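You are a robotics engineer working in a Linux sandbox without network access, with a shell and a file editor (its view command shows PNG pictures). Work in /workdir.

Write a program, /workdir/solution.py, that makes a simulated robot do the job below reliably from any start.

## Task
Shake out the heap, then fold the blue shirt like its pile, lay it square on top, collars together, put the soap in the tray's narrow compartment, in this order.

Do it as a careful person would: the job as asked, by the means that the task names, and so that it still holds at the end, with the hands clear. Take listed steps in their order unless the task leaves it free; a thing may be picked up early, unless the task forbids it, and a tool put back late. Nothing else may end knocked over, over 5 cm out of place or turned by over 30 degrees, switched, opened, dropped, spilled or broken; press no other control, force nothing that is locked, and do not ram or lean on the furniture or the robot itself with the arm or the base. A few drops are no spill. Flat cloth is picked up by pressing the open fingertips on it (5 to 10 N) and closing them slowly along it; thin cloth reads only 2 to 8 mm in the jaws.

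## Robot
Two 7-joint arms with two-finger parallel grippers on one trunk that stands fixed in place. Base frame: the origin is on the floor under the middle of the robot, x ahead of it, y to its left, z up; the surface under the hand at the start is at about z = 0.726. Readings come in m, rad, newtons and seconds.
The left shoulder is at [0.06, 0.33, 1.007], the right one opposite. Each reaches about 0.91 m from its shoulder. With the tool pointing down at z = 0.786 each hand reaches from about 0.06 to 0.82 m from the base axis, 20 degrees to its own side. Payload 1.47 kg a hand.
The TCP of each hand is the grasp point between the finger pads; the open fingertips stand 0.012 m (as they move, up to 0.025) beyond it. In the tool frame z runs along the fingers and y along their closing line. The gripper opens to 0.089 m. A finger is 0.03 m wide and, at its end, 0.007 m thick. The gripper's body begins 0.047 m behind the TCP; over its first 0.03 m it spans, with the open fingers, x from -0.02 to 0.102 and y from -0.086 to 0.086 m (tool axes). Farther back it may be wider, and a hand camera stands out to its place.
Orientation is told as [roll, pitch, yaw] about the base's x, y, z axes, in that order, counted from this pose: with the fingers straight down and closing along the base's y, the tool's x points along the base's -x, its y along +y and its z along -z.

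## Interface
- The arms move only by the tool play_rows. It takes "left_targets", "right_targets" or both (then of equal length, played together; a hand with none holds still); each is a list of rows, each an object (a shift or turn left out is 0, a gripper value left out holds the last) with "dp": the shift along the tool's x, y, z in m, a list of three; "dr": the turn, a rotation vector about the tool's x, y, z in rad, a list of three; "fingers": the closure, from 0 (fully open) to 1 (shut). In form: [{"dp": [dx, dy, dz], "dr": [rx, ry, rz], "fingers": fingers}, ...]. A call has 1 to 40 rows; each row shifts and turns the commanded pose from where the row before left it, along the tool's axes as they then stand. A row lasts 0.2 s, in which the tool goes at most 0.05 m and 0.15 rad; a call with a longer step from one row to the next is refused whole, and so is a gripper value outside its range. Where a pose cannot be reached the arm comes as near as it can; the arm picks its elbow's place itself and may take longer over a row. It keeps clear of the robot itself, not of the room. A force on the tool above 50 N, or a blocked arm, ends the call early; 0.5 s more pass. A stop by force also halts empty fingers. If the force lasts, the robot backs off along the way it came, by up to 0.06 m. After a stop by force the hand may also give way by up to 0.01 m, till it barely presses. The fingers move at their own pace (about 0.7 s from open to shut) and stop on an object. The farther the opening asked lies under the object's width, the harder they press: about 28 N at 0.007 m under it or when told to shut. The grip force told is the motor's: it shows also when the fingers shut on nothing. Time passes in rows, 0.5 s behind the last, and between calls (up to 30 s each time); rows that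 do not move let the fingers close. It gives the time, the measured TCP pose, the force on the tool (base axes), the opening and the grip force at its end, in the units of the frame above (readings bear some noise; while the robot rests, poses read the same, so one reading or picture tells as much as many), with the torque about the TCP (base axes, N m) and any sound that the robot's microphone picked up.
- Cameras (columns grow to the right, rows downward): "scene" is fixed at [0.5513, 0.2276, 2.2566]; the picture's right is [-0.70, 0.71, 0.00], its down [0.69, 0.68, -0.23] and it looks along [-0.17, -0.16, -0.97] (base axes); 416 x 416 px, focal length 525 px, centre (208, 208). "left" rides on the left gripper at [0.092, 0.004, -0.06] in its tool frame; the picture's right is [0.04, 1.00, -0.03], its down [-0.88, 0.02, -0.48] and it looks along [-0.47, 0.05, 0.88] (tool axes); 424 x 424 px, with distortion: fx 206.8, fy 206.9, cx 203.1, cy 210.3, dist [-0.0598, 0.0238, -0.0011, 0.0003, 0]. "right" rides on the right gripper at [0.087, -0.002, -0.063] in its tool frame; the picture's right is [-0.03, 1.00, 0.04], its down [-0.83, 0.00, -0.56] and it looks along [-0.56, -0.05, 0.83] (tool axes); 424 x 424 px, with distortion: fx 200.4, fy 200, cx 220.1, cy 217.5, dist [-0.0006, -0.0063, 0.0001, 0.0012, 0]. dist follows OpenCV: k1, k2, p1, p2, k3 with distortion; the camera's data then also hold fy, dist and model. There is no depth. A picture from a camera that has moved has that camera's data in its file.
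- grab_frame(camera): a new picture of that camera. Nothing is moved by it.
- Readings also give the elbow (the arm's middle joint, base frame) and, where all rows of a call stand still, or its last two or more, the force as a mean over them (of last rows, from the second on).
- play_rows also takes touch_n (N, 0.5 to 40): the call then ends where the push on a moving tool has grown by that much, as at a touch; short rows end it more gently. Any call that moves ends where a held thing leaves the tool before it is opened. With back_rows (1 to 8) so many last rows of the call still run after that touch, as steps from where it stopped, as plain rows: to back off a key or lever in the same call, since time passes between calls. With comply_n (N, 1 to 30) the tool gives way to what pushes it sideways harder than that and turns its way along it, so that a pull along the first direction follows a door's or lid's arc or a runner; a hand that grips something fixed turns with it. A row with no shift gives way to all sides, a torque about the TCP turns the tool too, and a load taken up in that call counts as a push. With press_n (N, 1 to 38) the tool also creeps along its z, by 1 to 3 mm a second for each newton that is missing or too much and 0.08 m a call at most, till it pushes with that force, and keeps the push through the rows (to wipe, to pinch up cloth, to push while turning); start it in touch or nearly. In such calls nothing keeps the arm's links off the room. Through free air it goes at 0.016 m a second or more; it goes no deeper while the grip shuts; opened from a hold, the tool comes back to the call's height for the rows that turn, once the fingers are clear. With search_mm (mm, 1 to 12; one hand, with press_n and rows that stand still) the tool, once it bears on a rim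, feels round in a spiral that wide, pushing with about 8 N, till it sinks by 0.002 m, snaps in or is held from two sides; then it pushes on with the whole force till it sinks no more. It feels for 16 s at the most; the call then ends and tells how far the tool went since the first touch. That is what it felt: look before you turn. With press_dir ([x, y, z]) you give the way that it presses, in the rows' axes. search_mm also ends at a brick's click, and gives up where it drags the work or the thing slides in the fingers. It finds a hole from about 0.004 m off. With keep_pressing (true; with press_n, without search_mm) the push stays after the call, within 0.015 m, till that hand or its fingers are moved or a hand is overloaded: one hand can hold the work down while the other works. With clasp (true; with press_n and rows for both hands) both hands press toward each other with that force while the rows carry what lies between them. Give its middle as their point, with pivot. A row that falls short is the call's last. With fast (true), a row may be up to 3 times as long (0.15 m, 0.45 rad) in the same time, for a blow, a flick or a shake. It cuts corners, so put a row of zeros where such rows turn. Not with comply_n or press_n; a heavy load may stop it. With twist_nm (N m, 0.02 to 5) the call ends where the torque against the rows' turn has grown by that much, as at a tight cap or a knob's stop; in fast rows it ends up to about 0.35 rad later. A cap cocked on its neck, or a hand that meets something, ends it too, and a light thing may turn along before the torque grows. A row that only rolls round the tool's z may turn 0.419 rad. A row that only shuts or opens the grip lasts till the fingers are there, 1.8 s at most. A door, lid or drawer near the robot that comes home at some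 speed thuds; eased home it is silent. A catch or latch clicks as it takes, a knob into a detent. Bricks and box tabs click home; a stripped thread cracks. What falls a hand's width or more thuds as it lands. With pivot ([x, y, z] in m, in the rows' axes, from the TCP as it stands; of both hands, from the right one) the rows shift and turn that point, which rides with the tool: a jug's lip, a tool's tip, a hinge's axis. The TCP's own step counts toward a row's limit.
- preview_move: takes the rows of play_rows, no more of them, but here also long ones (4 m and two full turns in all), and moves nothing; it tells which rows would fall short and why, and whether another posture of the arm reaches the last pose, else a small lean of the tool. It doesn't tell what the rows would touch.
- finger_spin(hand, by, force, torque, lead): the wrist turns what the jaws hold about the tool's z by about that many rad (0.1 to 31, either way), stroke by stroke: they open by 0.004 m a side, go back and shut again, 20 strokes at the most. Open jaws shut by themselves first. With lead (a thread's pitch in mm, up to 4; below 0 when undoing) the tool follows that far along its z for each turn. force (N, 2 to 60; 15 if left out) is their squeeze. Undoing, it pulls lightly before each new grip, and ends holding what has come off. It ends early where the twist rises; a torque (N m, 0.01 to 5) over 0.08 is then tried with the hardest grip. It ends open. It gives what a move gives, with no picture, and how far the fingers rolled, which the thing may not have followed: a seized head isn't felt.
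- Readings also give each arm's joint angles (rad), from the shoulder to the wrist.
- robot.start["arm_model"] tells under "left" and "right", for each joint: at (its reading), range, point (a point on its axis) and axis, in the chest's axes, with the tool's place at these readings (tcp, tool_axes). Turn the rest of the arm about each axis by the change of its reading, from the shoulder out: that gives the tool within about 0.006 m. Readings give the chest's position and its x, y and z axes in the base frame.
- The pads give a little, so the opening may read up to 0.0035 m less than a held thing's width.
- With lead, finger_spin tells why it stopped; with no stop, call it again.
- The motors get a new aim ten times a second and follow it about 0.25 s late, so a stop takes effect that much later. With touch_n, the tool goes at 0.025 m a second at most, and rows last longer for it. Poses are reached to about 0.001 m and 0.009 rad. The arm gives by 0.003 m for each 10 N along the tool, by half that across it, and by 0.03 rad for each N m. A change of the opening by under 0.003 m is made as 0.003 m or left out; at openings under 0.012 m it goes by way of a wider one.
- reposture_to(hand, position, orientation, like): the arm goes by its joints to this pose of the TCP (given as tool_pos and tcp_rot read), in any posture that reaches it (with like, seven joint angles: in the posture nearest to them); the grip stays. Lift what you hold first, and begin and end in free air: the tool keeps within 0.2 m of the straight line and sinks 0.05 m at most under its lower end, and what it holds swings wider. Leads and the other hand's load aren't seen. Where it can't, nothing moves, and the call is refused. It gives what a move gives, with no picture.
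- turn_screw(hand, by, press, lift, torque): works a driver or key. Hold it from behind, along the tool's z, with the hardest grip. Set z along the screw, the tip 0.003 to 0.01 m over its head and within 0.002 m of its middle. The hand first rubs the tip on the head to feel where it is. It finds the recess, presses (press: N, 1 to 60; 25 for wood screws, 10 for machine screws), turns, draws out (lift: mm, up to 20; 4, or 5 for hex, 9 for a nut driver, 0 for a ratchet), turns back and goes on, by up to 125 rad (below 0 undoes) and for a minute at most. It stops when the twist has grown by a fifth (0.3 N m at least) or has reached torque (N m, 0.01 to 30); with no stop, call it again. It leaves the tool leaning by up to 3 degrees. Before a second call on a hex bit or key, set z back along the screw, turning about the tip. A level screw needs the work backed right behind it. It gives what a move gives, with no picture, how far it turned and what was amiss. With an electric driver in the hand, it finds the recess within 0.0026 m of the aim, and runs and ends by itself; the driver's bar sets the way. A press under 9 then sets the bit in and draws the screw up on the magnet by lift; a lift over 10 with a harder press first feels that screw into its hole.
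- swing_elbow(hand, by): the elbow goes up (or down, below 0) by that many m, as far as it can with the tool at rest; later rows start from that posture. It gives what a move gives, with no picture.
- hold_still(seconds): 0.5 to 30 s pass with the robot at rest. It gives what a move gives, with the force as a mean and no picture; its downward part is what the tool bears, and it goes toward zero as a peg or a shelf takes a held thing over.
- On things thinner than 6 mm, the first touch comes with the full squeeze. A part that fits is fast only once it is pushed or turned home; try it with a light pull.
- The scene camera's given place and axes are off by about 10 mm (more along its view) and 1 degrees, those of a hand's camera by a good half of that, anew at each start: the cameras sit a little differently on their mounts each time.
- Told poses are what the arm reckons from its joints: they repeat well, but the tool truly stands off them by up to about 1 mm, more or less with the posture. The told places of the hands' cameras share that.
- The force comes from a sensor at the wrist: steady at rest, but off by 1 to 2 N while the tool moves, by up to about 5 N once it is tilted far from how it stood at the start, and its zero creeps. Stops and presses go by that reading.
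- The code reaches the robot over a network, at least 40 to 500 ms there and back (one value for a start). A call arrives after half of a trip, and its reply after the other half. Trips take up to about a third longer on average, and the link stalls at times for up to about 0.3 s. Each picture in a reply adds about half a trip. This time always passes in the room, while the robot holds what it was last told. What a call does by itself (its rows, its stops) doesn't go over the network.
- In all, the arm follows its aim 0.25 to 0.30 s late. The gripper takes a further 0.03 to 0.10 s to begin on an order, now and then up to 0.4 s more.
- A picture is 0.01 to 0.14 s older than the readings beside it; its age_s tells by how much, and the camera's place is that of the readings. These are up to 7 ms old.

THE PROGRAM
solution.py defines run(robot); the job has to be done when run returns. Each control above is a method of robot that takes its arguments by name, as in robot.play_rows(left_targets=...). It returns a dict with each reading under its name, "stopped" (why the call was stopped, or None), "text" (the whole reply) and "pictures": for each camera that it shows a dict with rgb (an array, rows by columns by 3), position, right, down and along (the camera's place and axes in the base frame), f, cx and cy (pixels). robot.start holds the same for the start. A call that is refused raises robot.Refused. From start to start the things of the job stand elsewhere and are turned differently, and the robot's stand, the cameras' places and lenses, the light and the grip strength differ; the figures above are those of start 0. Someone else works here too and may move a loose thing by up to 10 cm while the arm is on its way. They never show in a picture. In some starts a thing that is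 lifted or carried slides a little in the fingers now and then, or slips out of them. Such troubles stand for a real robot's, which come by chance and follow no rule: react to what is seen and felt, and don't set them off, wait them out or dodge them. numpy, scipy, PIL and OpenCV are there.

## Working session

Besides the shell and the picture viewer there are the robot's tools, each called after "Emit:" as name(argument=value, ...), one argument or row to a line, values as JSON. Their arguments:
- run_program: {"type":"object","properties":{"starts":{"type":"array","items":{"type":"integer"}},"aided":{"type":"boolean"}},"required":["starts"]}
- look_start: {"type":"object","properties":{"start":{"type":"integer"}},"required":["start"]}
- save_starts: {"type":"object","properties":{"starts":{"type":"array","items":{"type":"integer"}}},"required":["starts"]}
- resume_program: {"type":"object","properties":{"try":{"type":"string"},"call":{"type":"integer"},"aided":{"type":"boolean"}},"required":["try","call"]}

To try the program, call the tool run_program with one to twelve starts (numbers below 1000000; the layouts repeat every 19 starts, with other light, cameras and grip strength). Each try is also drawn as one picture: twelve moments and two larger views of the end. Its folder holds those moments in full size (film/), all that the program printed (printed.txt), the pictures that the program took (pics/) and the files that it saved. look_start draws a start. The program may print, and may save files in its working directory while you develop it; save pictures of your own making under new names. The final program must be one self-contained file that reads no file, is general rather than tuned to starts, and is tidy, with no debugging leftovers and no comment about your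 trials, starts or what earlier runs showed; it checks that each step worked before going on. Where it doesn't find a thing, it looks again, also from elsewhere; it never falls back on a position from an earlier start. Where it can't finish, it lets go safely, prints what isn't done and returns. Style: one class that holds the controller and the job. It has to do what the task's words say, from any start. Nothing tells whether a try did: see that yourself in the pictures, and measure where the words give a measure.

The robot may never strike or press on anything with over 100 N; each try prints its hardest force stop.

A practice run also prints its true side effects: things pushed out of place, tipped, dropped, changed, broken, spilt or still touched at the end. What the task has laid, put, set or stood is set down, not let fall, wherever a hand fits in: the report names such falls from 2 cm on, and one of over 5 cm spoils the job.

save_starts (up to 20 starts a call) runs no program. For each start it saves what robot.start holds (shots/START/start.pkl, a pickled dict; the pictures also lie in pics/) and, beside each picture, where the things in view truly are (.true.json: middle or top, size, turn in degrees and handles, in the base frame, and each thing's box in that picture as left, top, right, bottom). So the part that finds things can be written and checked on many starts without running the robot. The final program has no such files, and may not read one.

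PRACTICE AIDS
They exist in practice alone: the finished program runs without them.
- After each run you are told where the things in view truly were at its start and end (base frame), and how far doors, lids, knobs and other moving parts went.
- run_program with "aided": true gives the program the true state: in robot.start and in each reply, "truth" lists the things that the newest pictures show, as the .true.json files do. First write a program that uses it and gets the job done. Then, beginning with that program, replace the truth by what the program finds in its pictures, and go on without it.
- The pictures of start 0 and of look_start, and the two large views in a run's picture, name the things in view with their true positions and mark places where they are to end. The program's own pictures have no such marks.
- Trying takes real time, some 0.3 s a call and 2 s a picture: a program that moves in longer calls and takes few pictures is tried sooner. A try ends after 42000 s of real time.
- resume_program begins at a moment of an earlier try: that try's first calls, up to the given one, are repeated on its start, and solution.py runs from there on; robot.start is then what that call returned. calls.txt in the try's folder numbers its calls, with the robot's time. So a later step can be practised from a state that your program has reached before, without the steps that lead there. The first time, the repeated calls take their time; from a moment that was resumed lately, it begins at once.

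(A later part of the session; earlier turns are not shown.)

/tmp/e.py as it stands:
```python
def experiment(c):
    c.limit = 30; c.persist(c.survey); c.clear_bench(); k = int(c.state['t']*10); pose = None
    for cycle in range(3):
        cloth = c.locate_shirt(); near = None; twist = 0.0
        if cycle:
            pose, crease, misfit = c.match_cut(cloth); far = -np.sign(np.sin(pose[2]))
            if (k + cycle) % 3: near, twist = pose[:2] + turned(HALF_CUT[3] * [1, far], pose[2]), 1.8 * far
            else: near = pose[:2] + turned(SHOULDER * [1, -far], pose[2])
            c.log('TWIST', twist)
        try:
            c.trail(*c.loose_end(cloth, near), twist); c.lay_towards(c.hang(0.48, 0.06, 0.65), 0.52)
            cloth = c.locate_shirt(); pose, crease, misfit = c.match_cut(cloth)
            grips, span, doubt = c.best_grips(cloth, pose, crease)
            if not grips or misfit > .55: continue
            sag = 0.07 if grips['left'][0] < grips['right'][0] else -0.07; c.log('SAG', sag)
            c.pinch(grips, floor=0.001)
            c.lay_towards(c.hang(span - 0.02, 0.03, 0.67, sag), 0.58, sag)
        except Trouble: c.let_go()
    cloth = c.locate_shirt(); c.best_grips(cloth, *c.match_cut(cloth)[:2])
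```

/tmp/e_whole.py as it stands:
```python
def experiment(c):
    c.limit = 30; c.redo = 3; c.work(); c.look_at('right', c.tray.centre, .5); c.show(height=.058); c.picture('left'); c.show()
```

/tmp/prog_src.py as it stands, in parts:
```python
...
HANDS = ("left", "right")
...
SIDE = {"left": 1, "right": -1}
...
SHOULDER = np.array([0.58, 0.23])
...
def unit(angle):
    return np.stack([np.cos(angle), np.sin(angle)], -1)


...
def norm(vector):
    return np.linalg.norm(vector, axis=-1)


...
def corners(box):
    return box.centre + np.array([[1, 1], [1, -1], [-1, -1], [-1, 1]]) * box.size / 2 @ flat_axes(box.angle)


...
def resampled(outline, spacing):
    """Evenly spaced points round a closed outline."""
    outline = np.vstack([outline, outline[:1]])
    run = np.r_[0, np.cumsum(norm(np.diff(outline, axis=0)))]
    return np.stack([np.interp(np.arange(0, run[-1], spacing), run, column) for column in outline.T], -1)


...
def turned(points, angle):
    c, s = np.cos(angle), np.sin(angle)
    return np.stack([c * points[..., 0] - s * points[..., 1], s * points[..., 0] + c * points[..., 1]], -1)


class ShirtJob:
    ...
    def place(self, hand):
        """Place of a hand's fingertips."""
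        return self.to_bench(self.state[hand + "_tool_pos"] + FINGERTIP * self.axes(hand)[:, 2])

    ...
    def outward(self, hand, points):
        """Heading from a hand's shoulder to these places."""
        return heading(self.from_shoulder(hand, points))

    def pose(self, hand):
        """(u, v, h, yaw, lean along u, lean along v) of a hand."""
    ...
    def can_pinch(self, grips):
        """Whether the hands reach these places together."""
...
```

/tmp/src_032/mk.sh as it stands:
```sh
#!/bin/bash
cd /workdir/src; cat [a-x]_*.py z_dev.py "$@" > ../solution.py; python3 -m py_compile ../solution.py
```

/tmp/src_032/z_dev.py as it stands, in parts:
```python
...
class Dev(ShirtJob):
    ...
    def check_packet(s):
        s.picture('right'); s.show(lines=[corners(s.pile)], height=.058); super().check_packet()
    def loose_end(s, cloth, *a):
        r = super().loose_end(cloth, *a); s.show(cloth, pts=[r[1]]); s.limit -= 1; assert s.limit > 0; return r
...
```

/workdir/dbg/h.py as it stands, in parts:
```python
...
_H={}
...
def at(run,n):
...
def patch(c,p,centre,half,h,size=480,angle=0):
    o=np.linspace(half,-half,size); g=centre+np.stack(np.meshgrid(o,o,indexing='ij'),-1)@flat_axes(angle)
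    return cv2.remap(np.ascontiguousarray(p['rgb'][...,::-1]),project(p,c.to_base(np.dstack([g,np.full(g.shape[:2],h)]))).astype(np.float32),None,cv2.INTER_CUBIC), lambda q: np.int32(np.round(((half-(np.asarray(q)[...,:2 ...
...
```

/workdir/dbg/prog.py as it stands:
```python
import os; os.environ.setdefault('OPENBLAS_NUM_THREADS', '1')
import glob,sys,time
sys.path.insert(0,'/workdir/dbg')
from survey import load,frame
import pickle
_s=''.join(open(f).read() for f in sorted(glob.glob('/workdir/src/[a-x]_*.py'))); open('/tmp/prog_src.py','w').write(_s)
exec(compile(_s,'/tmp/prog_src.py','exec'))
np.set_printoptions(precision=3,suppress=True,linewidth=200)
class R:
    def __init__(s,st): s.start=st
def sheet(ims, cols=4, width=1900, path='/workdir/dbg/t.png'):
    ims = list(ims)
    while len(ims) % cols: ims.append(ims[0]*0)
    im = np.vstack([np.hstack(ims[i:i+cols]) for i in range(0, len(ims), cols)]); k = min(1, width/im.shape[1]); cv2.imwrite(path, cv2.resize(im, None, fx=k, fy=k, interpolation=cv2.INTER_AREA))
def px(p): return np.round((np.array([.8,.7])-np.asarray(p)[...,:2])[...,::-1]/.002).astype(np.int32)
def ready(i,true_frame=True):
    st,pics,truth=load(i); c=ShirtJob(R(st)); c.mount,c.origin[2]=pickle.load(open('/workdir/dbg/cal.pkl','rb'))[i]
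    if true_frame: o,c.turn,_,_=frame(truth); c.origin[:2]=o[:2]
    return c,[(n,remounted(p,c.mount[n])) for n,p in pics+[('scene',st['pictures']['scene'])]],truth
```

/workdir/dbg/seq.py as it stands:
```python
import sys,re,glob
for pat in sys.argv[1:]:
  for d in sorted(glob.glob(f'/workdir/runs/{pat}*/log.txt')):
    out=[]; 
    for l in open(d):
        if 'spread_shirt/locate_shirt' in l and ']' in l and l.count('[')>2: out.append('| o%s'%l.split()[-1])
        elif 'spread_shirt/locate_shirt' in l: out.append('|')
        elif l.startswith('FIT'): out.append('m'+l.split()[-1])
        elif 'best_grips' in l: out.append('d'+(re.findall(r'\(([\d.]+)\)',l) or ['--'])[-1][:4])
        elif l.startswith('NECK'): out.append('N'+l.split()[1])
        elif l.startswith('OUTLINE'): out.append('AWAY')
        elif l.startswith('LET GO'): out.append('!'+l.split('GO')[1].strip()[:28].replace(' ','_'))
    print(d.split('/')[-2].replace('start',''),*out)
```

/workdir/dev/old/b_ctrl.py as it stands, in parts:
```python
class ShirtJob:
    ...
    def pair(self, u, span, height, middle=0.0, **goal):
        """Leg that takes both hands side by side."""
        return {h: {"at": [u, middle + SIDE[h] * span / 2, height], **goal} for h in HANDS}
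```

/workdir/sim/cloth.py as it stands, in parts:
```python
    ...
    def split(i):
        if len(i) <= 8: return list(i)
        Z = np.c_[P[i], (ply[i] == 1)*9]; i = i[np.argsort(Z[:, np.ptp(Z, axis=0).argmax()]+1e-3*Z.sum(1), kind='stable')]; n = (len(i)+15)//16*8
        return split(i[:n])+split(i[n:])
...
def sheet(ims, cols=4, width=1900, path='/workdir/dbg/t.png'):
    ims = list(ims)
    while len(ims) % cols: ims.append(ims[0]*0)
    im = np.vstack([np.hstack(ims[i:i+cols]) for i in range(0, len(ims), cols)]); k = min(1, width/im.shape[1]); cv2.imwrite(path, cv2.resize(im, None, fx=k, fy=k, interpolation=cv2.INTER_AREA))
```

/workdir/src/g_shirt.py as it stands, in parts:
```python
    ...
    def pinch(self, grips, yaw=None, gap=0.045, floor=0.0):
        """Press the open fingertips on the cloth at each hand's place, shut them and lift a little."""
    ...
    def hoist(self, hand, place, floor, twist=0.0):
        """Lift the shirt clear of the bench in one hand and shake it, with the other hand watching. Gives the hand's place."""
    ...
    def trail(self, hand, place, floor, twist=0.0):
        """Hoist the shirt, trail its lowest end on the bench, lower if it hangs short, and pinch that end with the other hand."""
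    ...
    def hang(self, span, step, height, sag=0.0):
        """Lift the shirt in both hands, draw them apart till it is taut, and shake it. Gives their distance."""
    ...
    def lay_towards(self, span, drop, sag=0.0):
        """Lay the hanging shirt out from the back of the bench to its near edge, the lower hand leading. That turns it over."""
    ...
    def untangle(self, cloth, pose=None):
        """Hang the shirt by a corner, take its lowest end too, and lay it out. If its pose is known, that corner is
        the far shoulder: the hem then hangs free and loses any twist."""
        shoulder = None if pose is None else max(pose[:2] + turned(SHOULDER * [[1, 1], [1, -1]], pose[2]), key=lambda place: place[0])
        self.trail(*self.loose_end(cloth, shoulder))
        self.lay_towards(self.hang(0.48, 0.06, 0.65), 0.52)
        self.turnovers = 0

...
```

View /workdir/dbg/t.png

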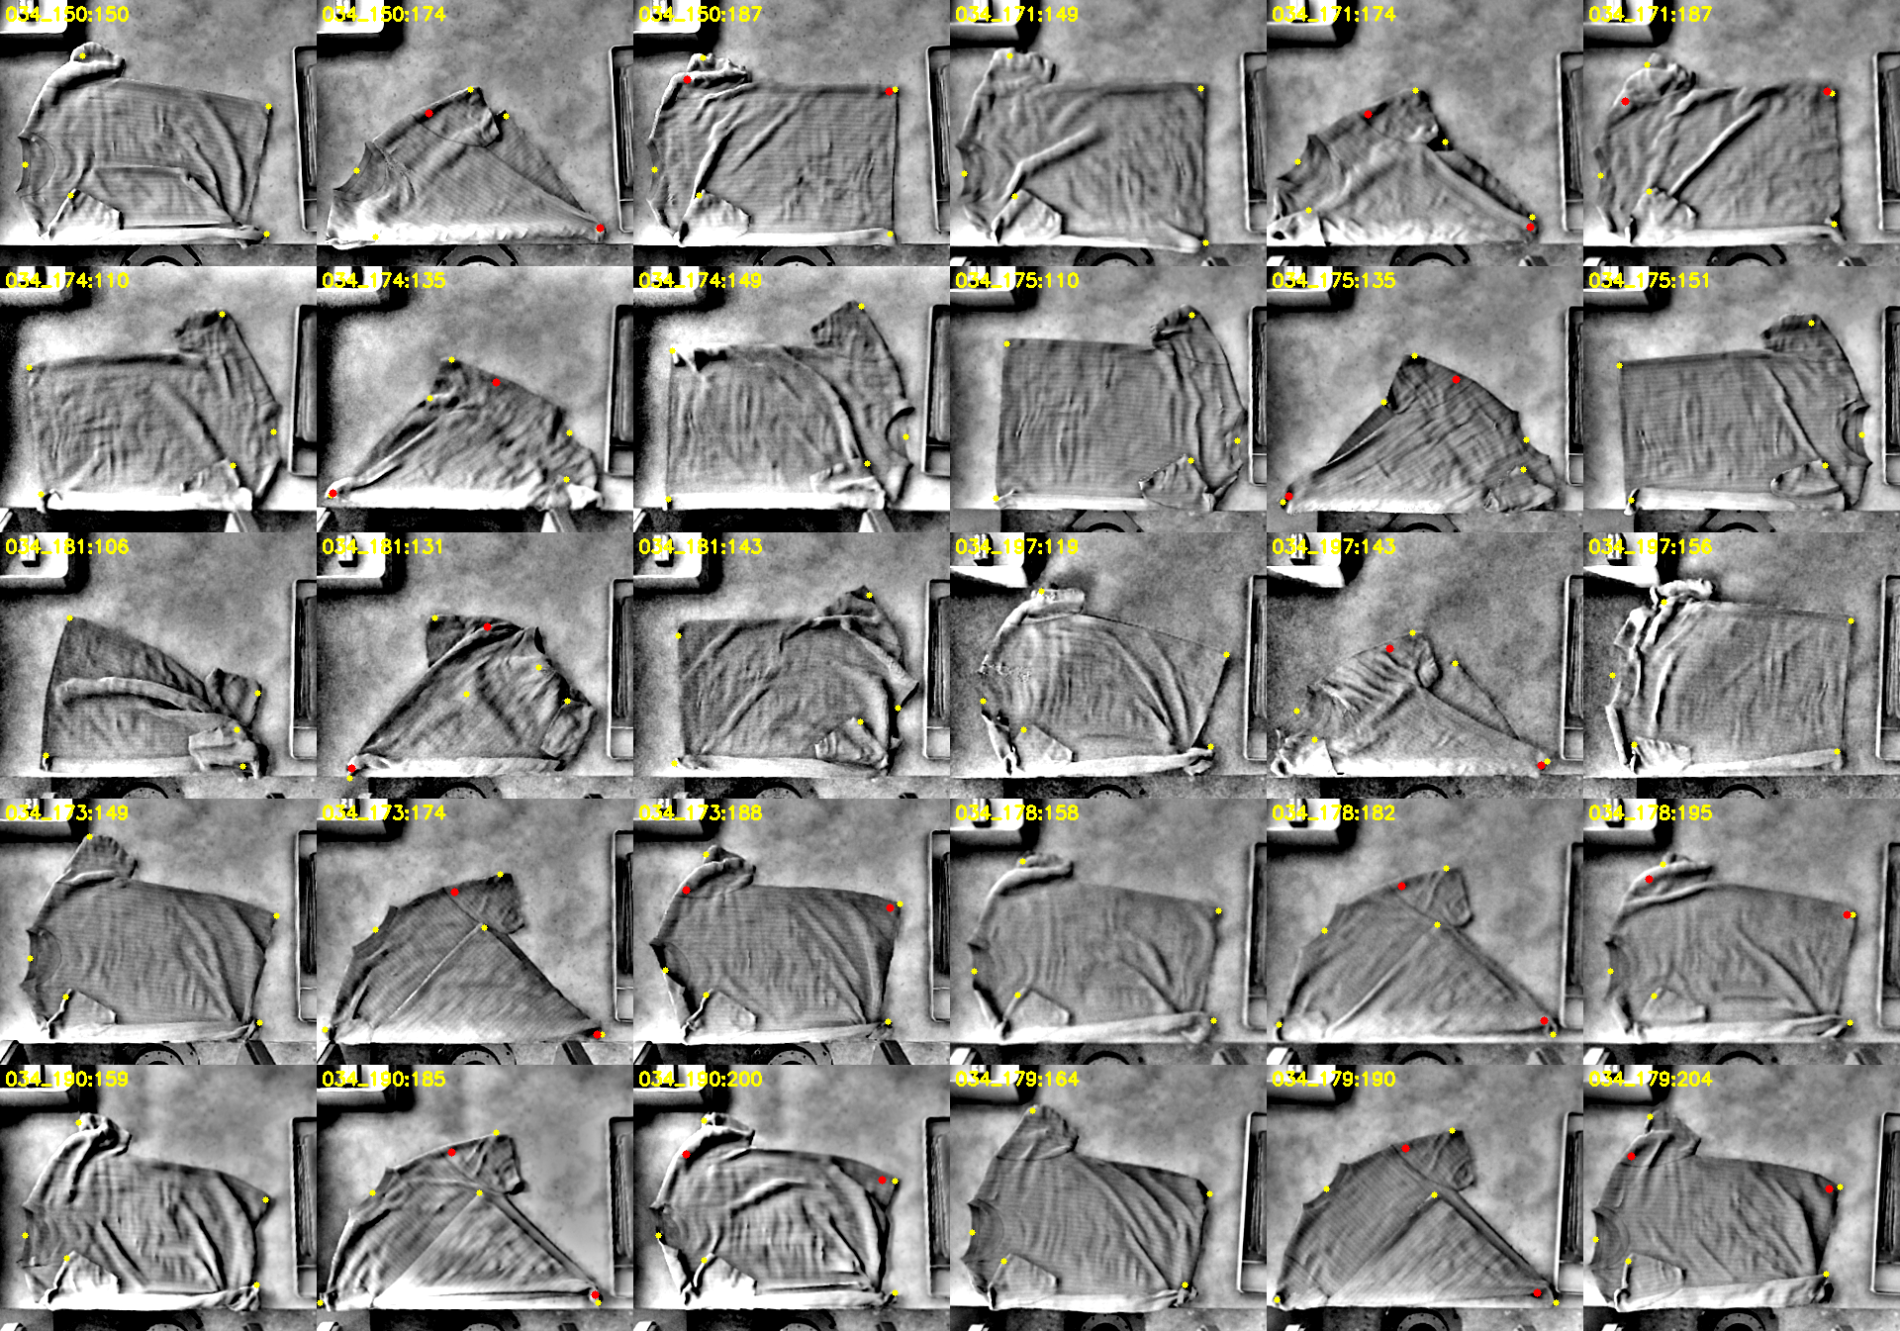

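```bash
cd /workdir; for r in 030 031; do python3 dbg/seq.py $r | sed 's/!the_soap_is_not_in_the_jaws/!s/g' | cut -c1-420; done
```

```text
030_133 | o0.12 | o0.65 m0.27 d0.07 | o0.75 m0.38 d0.04 N0.69 | o0.88 AWAY N0.54
030_134 !stopped_in_row_8_(left_hand) | o0.12 !the_shirt_is_not_in_the_jaws | o0.12 | o0.55 m0.34 d0.11 | o0.83 m0.29 d0.03 N0.18 | o0.85 m0.27 d0.02 N0.65 | o0.88 AWAY N0.62
030_135 | o0.12 !the_shirt_is_not_in_the_jaws | o0.12 | o0.62 m0.30 d0.13 | o0.75 m0.37 d0.13 N0.70 | o0.85 AWAY N0.58 !s
030_136 | o0.12 | o0.62 m0.28 d0.08 | o0.83 m0.30 d0.05 N0.13 | o0.84 m0.27 d0.05 N0.79 | o0.89 AWAY N0.80
030_137 | o0.13 | o0.33 | o0.58 m0.26 d0.02 | o0.83 m0.22 d0.03 N0.11 | o0.8 m0.27 d0.02 N0.39 | o0.85 AWAY N0.28
030_138 | o0.12 | o0.63 m0.21 d0.07 | o0.86 m0.28 d0.05 N0.14 | o0.84 m0.27 d0.03 N0.69 | o0.9 AWAY N0.71
030_146 | o0.12 | o0.64 m0.26 d0.06 | o0.85 m0.30 d0.05 N0.26 | o0.82 m0.26 d0.03 N0.72 | o0.89 AWAY N0.65 !stopped_in_row_5_(left_hand) !stopped_in_row_20_(left_hand !stopped_in_row_9_(left_hand) !stopped_in_row_10_(right_han !s
030_147 | o0.12 | o0.6 m0.27 d0.04 | o0.88 m0.32 d0.06 N0.12 | o0.85 m0.28 d0.05 N0.69 | o0.89 AWAY N0.71
030_148 | o0.13 | o0.62 m0.24 d0.08 | o0.84 m0.25 d0.04 N0.12 | o0.86 m0.25 d0.04 N0.73 | o0.88 AWAY N0.64
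030_149 | o0.12 | o0.62 m0.26 d0.06 | o0.83 m0.24 d0.04 N0.11 | o0.83 m0.24 d0.04 N0.78 | o0.9 AWAY N0.74
030_150 !stopped_in_row_8_(left_hand) | o0.12 | o0.61 m0.25 d0.12 | o0.73 m0.32 d0.04 N0.66 | o0.88 AWAY | o0.57 m0.31 d0.05 | o0.43 m0.76 | o0.58 m0.29 d0.08 | o0.73 m0.41 d0.12 N0.72 | o0.82 AWAY | o0.58 m0.32 d0.04 | o0.74 m0.37 d0.10 N0.73 | o0.86 AWAY N0.49
030_151 !s | o0.12 | o0.55 m0.36 d0.41 | o0.76 m0.42 d0.07 N0.14 | o0.79 m0.36 d0.03 N0.71 | o0.84 AWAY !the_doubled_shirt_does_not_l | o0.48 m0.41 d0.33 !stopped_in_row_8_(right_hand | o0.2 | o0.57 m0.40 d-- | o0.55 m0.33 d0.01 !stopped_in_row_17_(right_han | o0.22 | o0.37 | o0.52 m0.41 d-- | o0.53 m0.38 d0.01 | o0.8 m0.31 d0.06 N0.12 | o0.86 m0.24 d0.04 N0.60 | o0.88 AWAY N0.33 !stopped_in_row_4_(left_hand)
031_139 | o0.12 | o0.64 m0.22 d0.06 | o0.77 m0.35 d0.03 N0.64 | o0.89 AWAY N0.65
031_140 | o0.12 | o0.61 m0.23 d0.08 | o0.76 m0.35 d0.05 N0.63 | o0.88 AWAY N0.58 !stopped_in_row_5_(left_hand)
031_141 !s | o0.12 | o0.67 m0.25 d0.08 | o0.74 m0.42 d0.11 N0.72 | o0.89 AWAY N0.59
031_142 | o0.12 | o0.64 m0.27 d0.06 | o0.82 m0.30 d0.06 N0.14 | o0.84 m0.24 d0.04 N0.74 | o0.87 AWAY N0.76
031_143 | o0.12 | o0.55 m0.40 d0.11 | o0.82 m0.27 d0.06 N0.70 | o0.88 AWAY N0.73
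031_144 | o0.12 | o0.65 m0.25 d0.08 | o0.77 m0.43 d0.09 N0.67 | o0.9 AWAY N0.68
031_145 !stopped_in_row_5_(left_hand) !the_soap_does_not_come_down !the_soap_does_not_come_down !stopped_in_row_4_(left_hand) !stopped_in_row_4_(left_hand) !the_soap_does_not_come_down !the_soap_does_not_come_down !the_soap_does_not_come_down !the_soap_does_not_come_down | o0.21 | o0.4 | o0.55 m0.28 d0.05 | o0.44 m0.78 | o0.64 m0.30 d0.05 | o0.86 m0.23 d0.03 N0.62 | o0.88 AWAY N0.48 !stopped_in_row_7_(left_hand)
031_152 | o0.12 | o0.63 m0.24 d0.06 | o0.75 m0.39 d0.13 N0.68 | o0.88 AWAY | o0.56 m0.29 d0.02 | o0.79 m0.37 d0.17 | o0.74 m0.39 d0.15 | o0.78 m0.27 d0.05 N0.68 | o0.86 AWAY | o0.47 m0.59 | o0.6 m0.31 d0.05 | o0.75 m0.42 d0.13 N0.06 | o0.77 m0.36 d0.11 N0.69 | o0.86 AWAY N0.70 !s !stopped_in_row_8_(right_hand
031_154 | o0.12 | o0.64 m0.19 d0.04 | o0.76 m0.37 d0.08 N0.67 | o0.88 AWAY | o0.56 m0.34 d0.04 | o0.77 m0.34 d0.11 N0.60 | o0.87 AWAY | o0.57 m0.29 d0.03 | o0.75 m0.39 d0.17 | o0.73 m0.42 d0.11 N0.09 | o0.72 m0.41 d0.10 N0.64 | o0.8 AWAY | o0.55 m0.29 d0.07 | o0.8 m0.38 d0.13 N0.63 | o0.88 AWAY N0.54
031_156 | o0.13 | o0.65 m0.30 d-- | o0.62 m0.23 d0.02 | o0.74 m0.40 d0.17 | o0.7 m0.47 d0.17 | o0.8 m0.28 d0.06 N0.17 | o0.56 m0.24 d0.04 | o0.49 m0.78 | o0.55 m0.39 d0.04 | o0.59 m0.43 d0.03 | o0.68 m0.41 d0.02 N0.12 | o0.64 m0.38 d0.04 | o0.51 m0.42 d0.03 | o0.84 m0.36 d0.08 N0.21 | o0.81 m0.32 d0.07 N0.57 | o0.88 AWAY N0.64 !s
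031_167 | o0.13 | o0.62 m0.23 d0.08 | o0.82 m0.25 d0.02 N0.14 | o0.86 m0.26 d0.04 N0.80 | o0.88 AWAY N0.71
031_169 !s | o0.12 | o0.67 m0.25 d0.07 | o0.75 m0.40 d0.08 N0.63 | o0.89 AWAY N0.62
```

```bash
cd /workdir; cp /tmp/e_whole.py /tmp/e.py; sed -i 's/c.limit = 30/c.limit = 24/' /tmp/e.py; ./ed <<'E'
rep("def hoist(self, hand, place, floor, twist=0.0):","def hoist(self, hand, place, floor):")
rep("dict(at=top, yaw=self.outward(hand, top) + twist)","dict(at=top, yaw=self.outward(hand, top))")
rep("def trail(self, hand, place, floor, twist=0.0):","def trail(self, hand, place, floor):")
rep("top = self.hoist(hand, place, floor, twist)","top = self.hoist(hand, place, floor)")
rep("dict(at=at, yaw=self.outward(hand, at) + twist)} for at in path","dict(at=at, yaw=self.outward(hand, at))} for at in path")
put('''    def untangle(self, cloth, pose=None):
        """Hang the shirt by a corner, take its lowest end too, and lay it out. If its pose is known, that corner is
        the near shoulder: the hem then hangs free, and comes to lie underneath, out of the next pinch."""
        shoulder = None if pose is None else min(pose[:2] + turned(SHOULDER * [[1, 1], [1, -1]], pose[2]), key=lambda place: place[0])
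        self.trail(*self.loose_end(cloth, shoulder))
        self.lay_towards(self.hang(0.48, 0.06, 0.65), 0.52)
        self.turnovers = 0
''')
rep('''of the same side: the grips, their distance in the cut, and how far they are from those two."""''',
'''of the same side: the grips, their distance in the cut, how far they are from those two, and the sag that makes
        up for the hem that a pinch at the doubled near edge gathers."""''')
rep('''            pair = sorted(places[[hem, shoulder]], key=lambda place: -place[1])
            for grips in (dict(zip(HANDS, pair)), dict(zip(HANDS, pair[::-1]))):
                if self.can_pinch(grips):
                    return grips, norm(rim[hem] - rim[shoulder]) - 0.04, cost[hem, shoulder]
        return None, None, None''','''            for hand in HANDS if places[hem, 1] > places[shoulder, 1] else HANDS[::-1]:
                grips = {h: places[hem if h == hand else shoulder] for h in HANDS}
                if self.can_pinch(grips):
                    return grips, norm(rim[hem] - rim[shoulder]) - 0.04, cost[hem, shoulder], 0.065 * SIDE[hand] * near[hem]
        return None, None, None, None''')
rep("grips, span, doubt = self.best_grips","grips, span, doubt, sag = self.best_grips")
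rep('''            ready = flat = misfit < 0.45 and doubt < 0.15 and abs(np.cos(pose[2])) < 0.4 and min(place[0] for place in grips.values()) > crease + 0.25
''','''            across = abs(np.cos(pose[2])) < 0.4 and min(place[0] for place in grips.values()) > crease + 0.25
            ready = flat = across and misfit < 0.45 and doubt < 0.15
''')
rep("(4 if flat else 3)","(4 if flat else 1 if across else 3)")
rep('''self.hang(span - 0.02, 0.03, 0.67)''','''self.hang(span - 0.02, 0.03, 0.67, sag)''')
rep('''self.lay_towards(span, 0.58)''','''self.lay_towards(span, 0.58, sag)''')
E
sed -i "s/s.picture('right'); s.show(lines=\[corners(s.pile)\], height=.058); super().check_packet()/s.look_at('right', s.pile.centre, .55); s.show(lines=[corners(s.pile)], height=.058); super().check_packet()/" src/z_dev.py; src/mk.sh /tmp/e.py
sed -n '/def spread_shirt/,/does not come to lie/p' src/g_shirt.py; cd sim; python3 r1.py "c.cleared(); c.stand_in=True; c.limit=14; print(c.spread_shirt())" '[(0,0),(2,1),(4,0),(5,1)]'
```

```text
    def spread_shirt(self):
        """Shake the shirt out and lay it down, again and again, till it lies flat across the bench, front up. Gives its pose."""
        other_face = 1.0
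        while self.shakes_left:
            self.shakes_left -= 1
            cloth, grips = self.locate_shirt(), None
            if cloth.sum() * self.CELL ** 2 > 0.14:
                pose, crease, misfit = self.match_cut(cloth)
                if misfit < 0.55:
                    grips, span, doubt, sag = self.best_grips(cloth, pose, crease)
            if not grips:
                self.untangle(cloth)
                continue
            across = abs(np.cos(pose[2])) < 0.4 and min(place[0] for place in grips.values()) > crease + 0.25
            ready = flat = across and misfit < 0.45 and doubt < 0.15
            if flat:
                face = self.front_shows(pose)
                ready, other_face = face > np.clip(other_face + 0.1, 0.24, 0.34), face
            if not ready and self.turnovers >= (4 if flat else 1 if across else 3):
                self.untangle(cloth, pose)
                continue
            self.pinch(grips, floor=0.001)
            span = self.hang(span - 0.02, 0.03, 0.67, sag)
            if not ready:
                self.lay_towards(span, 0.58, sag)
                self.turnovers += 1
                continue
            self.lay_away(span)
            cloth, side = self.locate_shirt(), np.sign(np.sin(pose[2]))
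            pose, off = self.fit_outline(cloth, BODY, [0.27, self.lane_middle(span) - 0.3 * side, side * np.pi / 2])
            if np.percentile(np.maximum(-off, off / 2), 90) < np.interp(self.shakes_left, [12, 24], [0.017, 0.012]):
                return pose
            self.untangle(cloth, pose)
        raise Trouble("the shirt does not come to lie flat")
0 0 t=449/209 real 76  sfit = self.match_cut(cloth)
                           ~~~~~~~~~~~~~~^^^^^^^
  File "/workdir/solution.py", line 1289, in match_cut
    r = super().match_cut(cloth); s.seen(cloth, *r); s.limit -= 1; assert s.limit > 0; return r
                                                                          ^^^^^^^^^^^
AssertionError

2 1 t=518/255 real 87  sfit = self.match_cut(cloth)
                           ~~~~~~~~~~~~~~^^^^^^^
  File "/workdir/solution.py", line 1289, in match_cut
    r = super().match_cut(cloth); s.seen(cloth, *r); s.limit -= 1; assert s.limit > 0; return r
                                                                          ^^^^^^^^^^^
AssertionError

4 0 t=460/213 real 78  der))
                ~~~~~~~~~~~~~~^^^^^^^^^^^^^^^^^
  File "/workdir/solution.py", line 1300, in loose_end
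    r = super().loose_end(cloth, *a); s.show(cloth, pts=[r[1]]); s.limit -= 1; assert s.limit > 0; return r
                                                                                      ^^^^^^^^^^^
AssertionError

5 1 t=428/199 real 72  sfit = self.match_cut(cloth)
                           ~~~~~~~~~~~~~~^^^^^^^
  File "/workdir/solution.py", line 1289, in match_cut
    r = super().match_cut(cloth); s.seen(cloth, *r); s.limit -= 1; assert s.limit > 0; return r
                                                                          ^^^^^^^^^^^
AssertionError
```

```bash
cd /workdir/dbg; cat > pk.py <<'E'
from h import *
import h as HH
ims=[]
for d in sorted(glob.glob(f'/workdir/runs/{sys.argv[1]}_*')):
    run=d.split('/')[-1].replace('start','')
    try:
        c,p,tr=at(run,-2); b=c.pile; im,f=patch(c,p,b.centre-.02*unit(b.angle),.27,.058,470,b.angle)
        for q in resampled(corners(b),.02): cv2.circle(im,f(q).tolist(),1,(0,0,255),-1)
        cv2.putText(im,run,(5,20),0,.6,(0,255,255),2); ims.append(im)
    except Exception as e: print(run,e)
    HH._H.clear()
sheet(ims,4)
E
python3 pk.py 032
```

```text
032_171 'NoneType' object is not subscriptable
032_175 'NoneType' object is not subscriptable
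```

View /workdir/dbg/t.png

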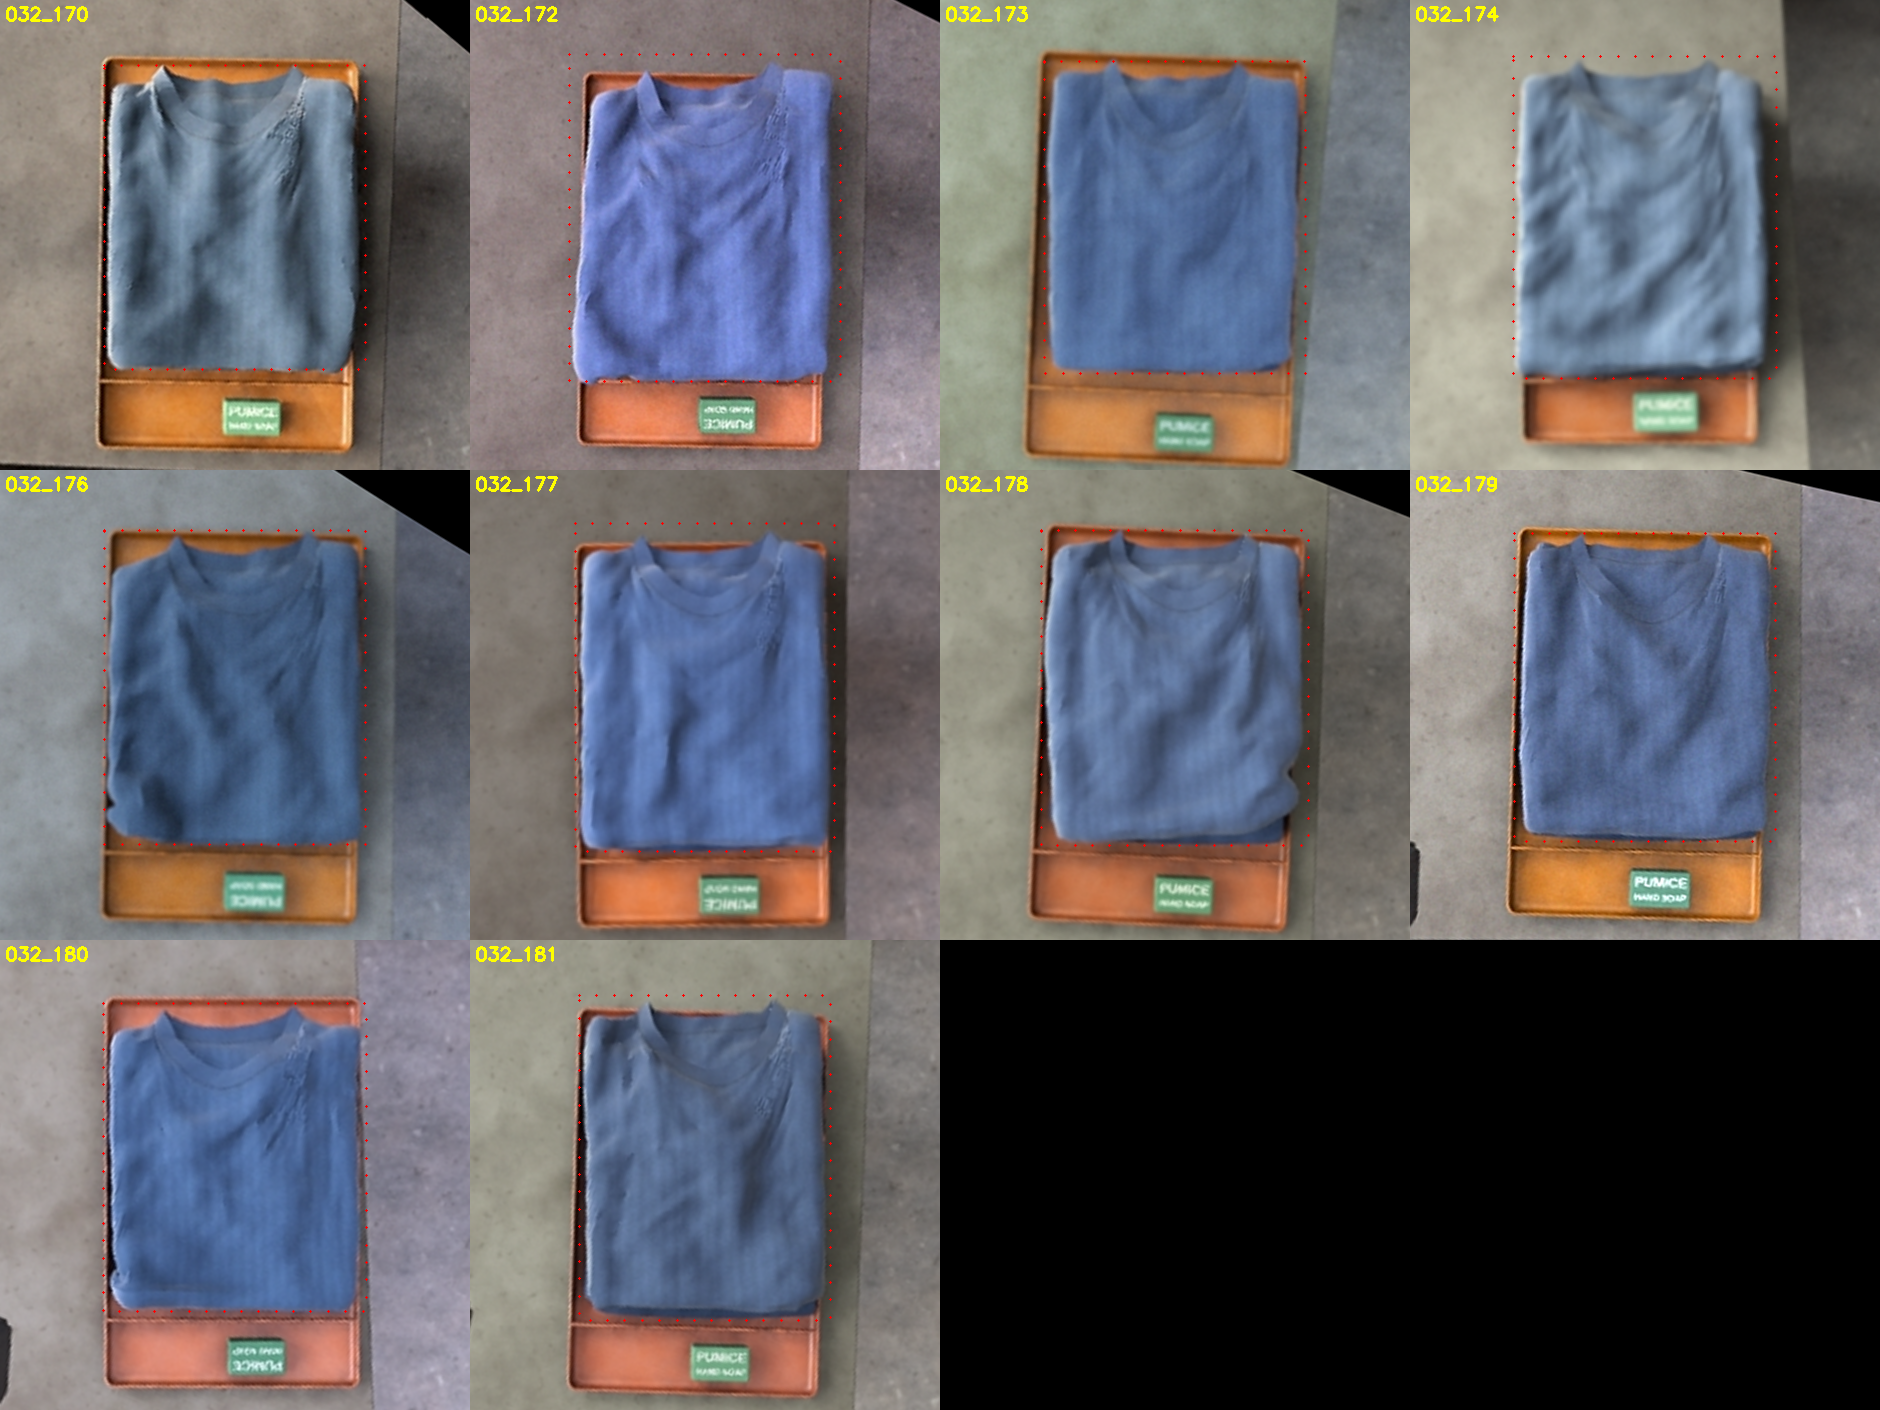

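```bash
cd /workdir; wc -l src/*.py; cat src/mk.sh; cat /tmp/e.py; cat src/z_dev.py; cat src/h_job.py
```

```text
  163 src/a_head.py
  199 src/b_ctrl.py
   90 src/c_cam.py
  104 src/d_find.py
  169 src/e_cloth.py
  217 src/f_rigid.py
  255 src/g_shirt.py
   39 src/h_job.py
   75 src/z_dev.py
 1311 total
#!/bin/bash
cd /workdir/src; cat [a-x]_*.py z_dev.py "$@" > ../solution.py; python3 -m py_compile ../solution.py
def experiment(c):
    c.limit = 24; c.redo = 3; c.work(); c.look_at('right', c.tray.centre, .5); c.show(height=.058); c.picture('left'); c.show()

import time, pickle, traceback, sys
np.set_printoptions(precision=3, suppress=True, linewidth=200)
def px(p): return np.round((np.array([.8,.7])-np.asarray(p)[...,:2])[...,::-1]/.002).astype(np.int32)
class Dev(ShirtJob):
    def __init__(s, robot):
        s.n = 0; s.truth = {}; s.hist = []; s.f = open('log.txt', 'w'); s.note(robot.start); s.last = None
        super().__init__(robot)
    def note(s, r):
        for t in r.get('truth') or []:
            n = t['name']
            if n != 'folded blue shirt' or n not in s.truth or t['centre'][2] > s.truth[n]['centre'][2] - .005: s.truth[n] = t
    def log(s, *a): print(*a, file=s.f, flush=True)
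    def keys(s):
        sh = s.truth['blue shirt']; return s.to_bench(sh['own_corners'] + [sh['neck']])
    def memory(s):
        return {k: ('box', *v) if isinstance(v, Box) else v.copy() if hasattr(v, 'copy') else v for k, v in s.__dict__.items() if k not in ('robot','state','cells','f','hist','truth','last','chance','n')}
    def restore(s, m): s.__dict__.update({k: Box(*v[1:]) if isinstance(v, tuple) and isinstance(v[0], str) else v for k, v in m.items()})
    def call(s, name, **k):
        who = [f.name for f in traceback.extract_stack() if f.name not in ('call','move','go','carry','<lambda>','<listcomp>','picture','persist')][-2:]
        t = time.time()
        try: r = super().call(name, **k)
        except Exception as e: s.log('REFUSED', who, str(e)[:200]); raise
        s.n += 1; s.note(r); s.hist.append((name, k, dict(r), s.memory()))
        if name == 'grab_frame':
            s.log(f"[{s.n}] pic {k['camera']} {who[0]}/{who[1]}", *((*np.round(s.keys()*100).astype(int).tolist(), s.truth['blue shirt']['lies_open']) if 'blue shirt' in s.truth else ()))
        else:
            s.log(f"[{s.n}] {who[0]}/{who[1]} {time.time()-t:.0f}s t={r.get('t')} {(r.get('stopped') or '')[10:90]}",
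              *[f"{h[0]}:{s.place(h)} w={s.state[h+'_gripper_width']*1000:.1f} F={s.force(h).round(1)}" for h in HANDS if h+'_targets' in k or k.get('hand')==h],
              *[l.replace('out of reach, approached as far as the arm can','OOR') for l in r['text'].split('\n') if 'reach' in l or 'sound' in l or 'heard' in l or 'meet' in l])
        return r
    def picture(s, camera):
        s.last = super().picture(camera); return s.last
    def let_go(s):
        s.log('LET GO', sys.exc_info()[1]); super().let_go()
    def show(s, cloth=None, lines=(), pts=(), height=0.005, text=''):
        v = s.top_view(s.last, height)[0][..., ::-1].copy()
        if cloth is not None: cv2.drawContours(v, cv2.findContours(cloth.astype(np.uint8), 0, 1)[0], -1, (0,255,0), 1)
        for l in lines: cv2.polylines(v, [px(l)], True, (0,255,255), 1)
        for p in pts: cv2.circle(v, px(p).tolist(), 3, (0,0,255), -1)
        if 'blue shirt' in s.truth:
            for n, p in zip(['H1','H2','S1','S2','N'], s.keys()): cv2.circle(v, px(p).tolist(), 2, (0,255,255), -1); cv2.putText(v, n, px(p).tolist(), 0, .45, (0,255,255))
        cv2.putText(v, text, (200, 75), 0, .6, (0,255,255)); cv2.imwrite(f'v{s.n:03d}.png', v[50:440, 30:660])
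    def true_face(s):
        K = s.keys()[:, :2]; a, b = K[4]-K[:2].mean(0), K[1]-K[0]; return a[0]*b[1]-a[1]*b[0] < 0
    def fit_outline(s, cloth, outline, pose):
        p, off = super().fit_outline(cloth, outline, pose); s.log('OUTLINE', p, np.int32(off*1000)); s.show(cloth, pts=p[:2]+turned(outline, p[2]), text='%.3f' % np.percentile(abs(off), 90)); return p, off
    def side_fold_line(s, *a):
        r = [()]
        try: r = super().side_fold_line(*a); s.log('LINE', *r[0], r[1]); return r
        finally: s.show(s.find_cloth(s.last), pts=r[0])
    def match_cut(s, cloth):
        r = super().match_cut(cloth); s.seen(cloth, *r); s.limit -= 1; assert s.limit > 0; return r
    limit = 99
    def neckline(s, *a):
        r = super().neckline(*a); s.log('NECK %.2f' % r, 'blue shirt' in s.truth and s.true_face())
        return float(s.true_face() or a[2] > .02) if s.stand_in else r
    stand_in = False
    def stack_shirt(s): super().stack_shirt(s.redo)
    redo = 1
    def check_packet(s):
        s.look_at('right', s.pile.centre, .55); s.show(lines=[corners(s.pile)], height=.058); super().check_packet()
    def loose_end(s, cloth, *a):
        r = super().loose_end(cloth, *a); s.show(cloth, pts=[r[1]]); s.limit -= 1; assert s.limit > 0; return r
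    def seen(s, cloth, pose, crease, misfit):
        o = turned(resampled(CUT, .01), pose[2])+pose[:2]; o[:, 0] = crease+abs(o[:, 0]-crease); s.log('FIT', pose, '%.3f %.2f' % (crease, misfit)); s.show(cloth, [o], text='%.2f' % misfit)
for _n in ('find_tray', 'find_pile', 'find_soap', 'find_basket', 'best_grips'):
    def _w(s, *a, _n=_n, **k):
        r = getattr(super(Dev, s), _n)(*a, **k); s.log('  ', _n, str(r).replace('array', '').replace('np.float64', '')); return r
    setattr(Dev, _n, _w)
def run(robot):
    c = Dev(robot)
    try: experiment(c)
    except Exception: c.log(traceback.format_exc())
    pickle.dump(c.hist, open('hist.pkl', 'wb'))
    # ---------------------------------------------------------------- the job

    def persist(self, step, tries=4):
        for left in range(tries)[::-1]:
            try:
                return step()
            except Trouble:
                if not left:
                    raise
                self.let_go()

    def stack_shirt(self, tries=4):
        """Shake out, fold and stack the shirt; begin anew while the result is not neat."""
        for left in range(tries)[::-1]:
            way = self.persist(lambda: self.fold_across(self.spread_shirt()), 12)
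            try:
                self.fold_onto_pile(way)
                self.pat_packet()
                return self.check_packet()
            except Trouble:
                if not left:
                    raise
                self.let_go()
                self.persist(self.take_back)

    def work(self):
        """Do the job. A step that keeps failing is reported, and the rest is done as far as it can be."""
        steps = [("finding the things", lambda: self.persist(self.survey)), ("making room for the shirt", self.clear_bench),
                 ("shaking out, folding and stacking the shirt", self.stack_shirt), ("putting the tray back", self.tray_back),
                 ("putting the soap in the tray", self.store_soap), ("putting the basket back", self.basket_back)]
        for name, step in steps:
            try:
                step()
            except Trouble as trouble:
                print(f"Not done: {name} ({trouble}).")
                self.let_go()
                if not self.basket_home:
                    print("Not done: the shirt and the soap.")
                    return
```

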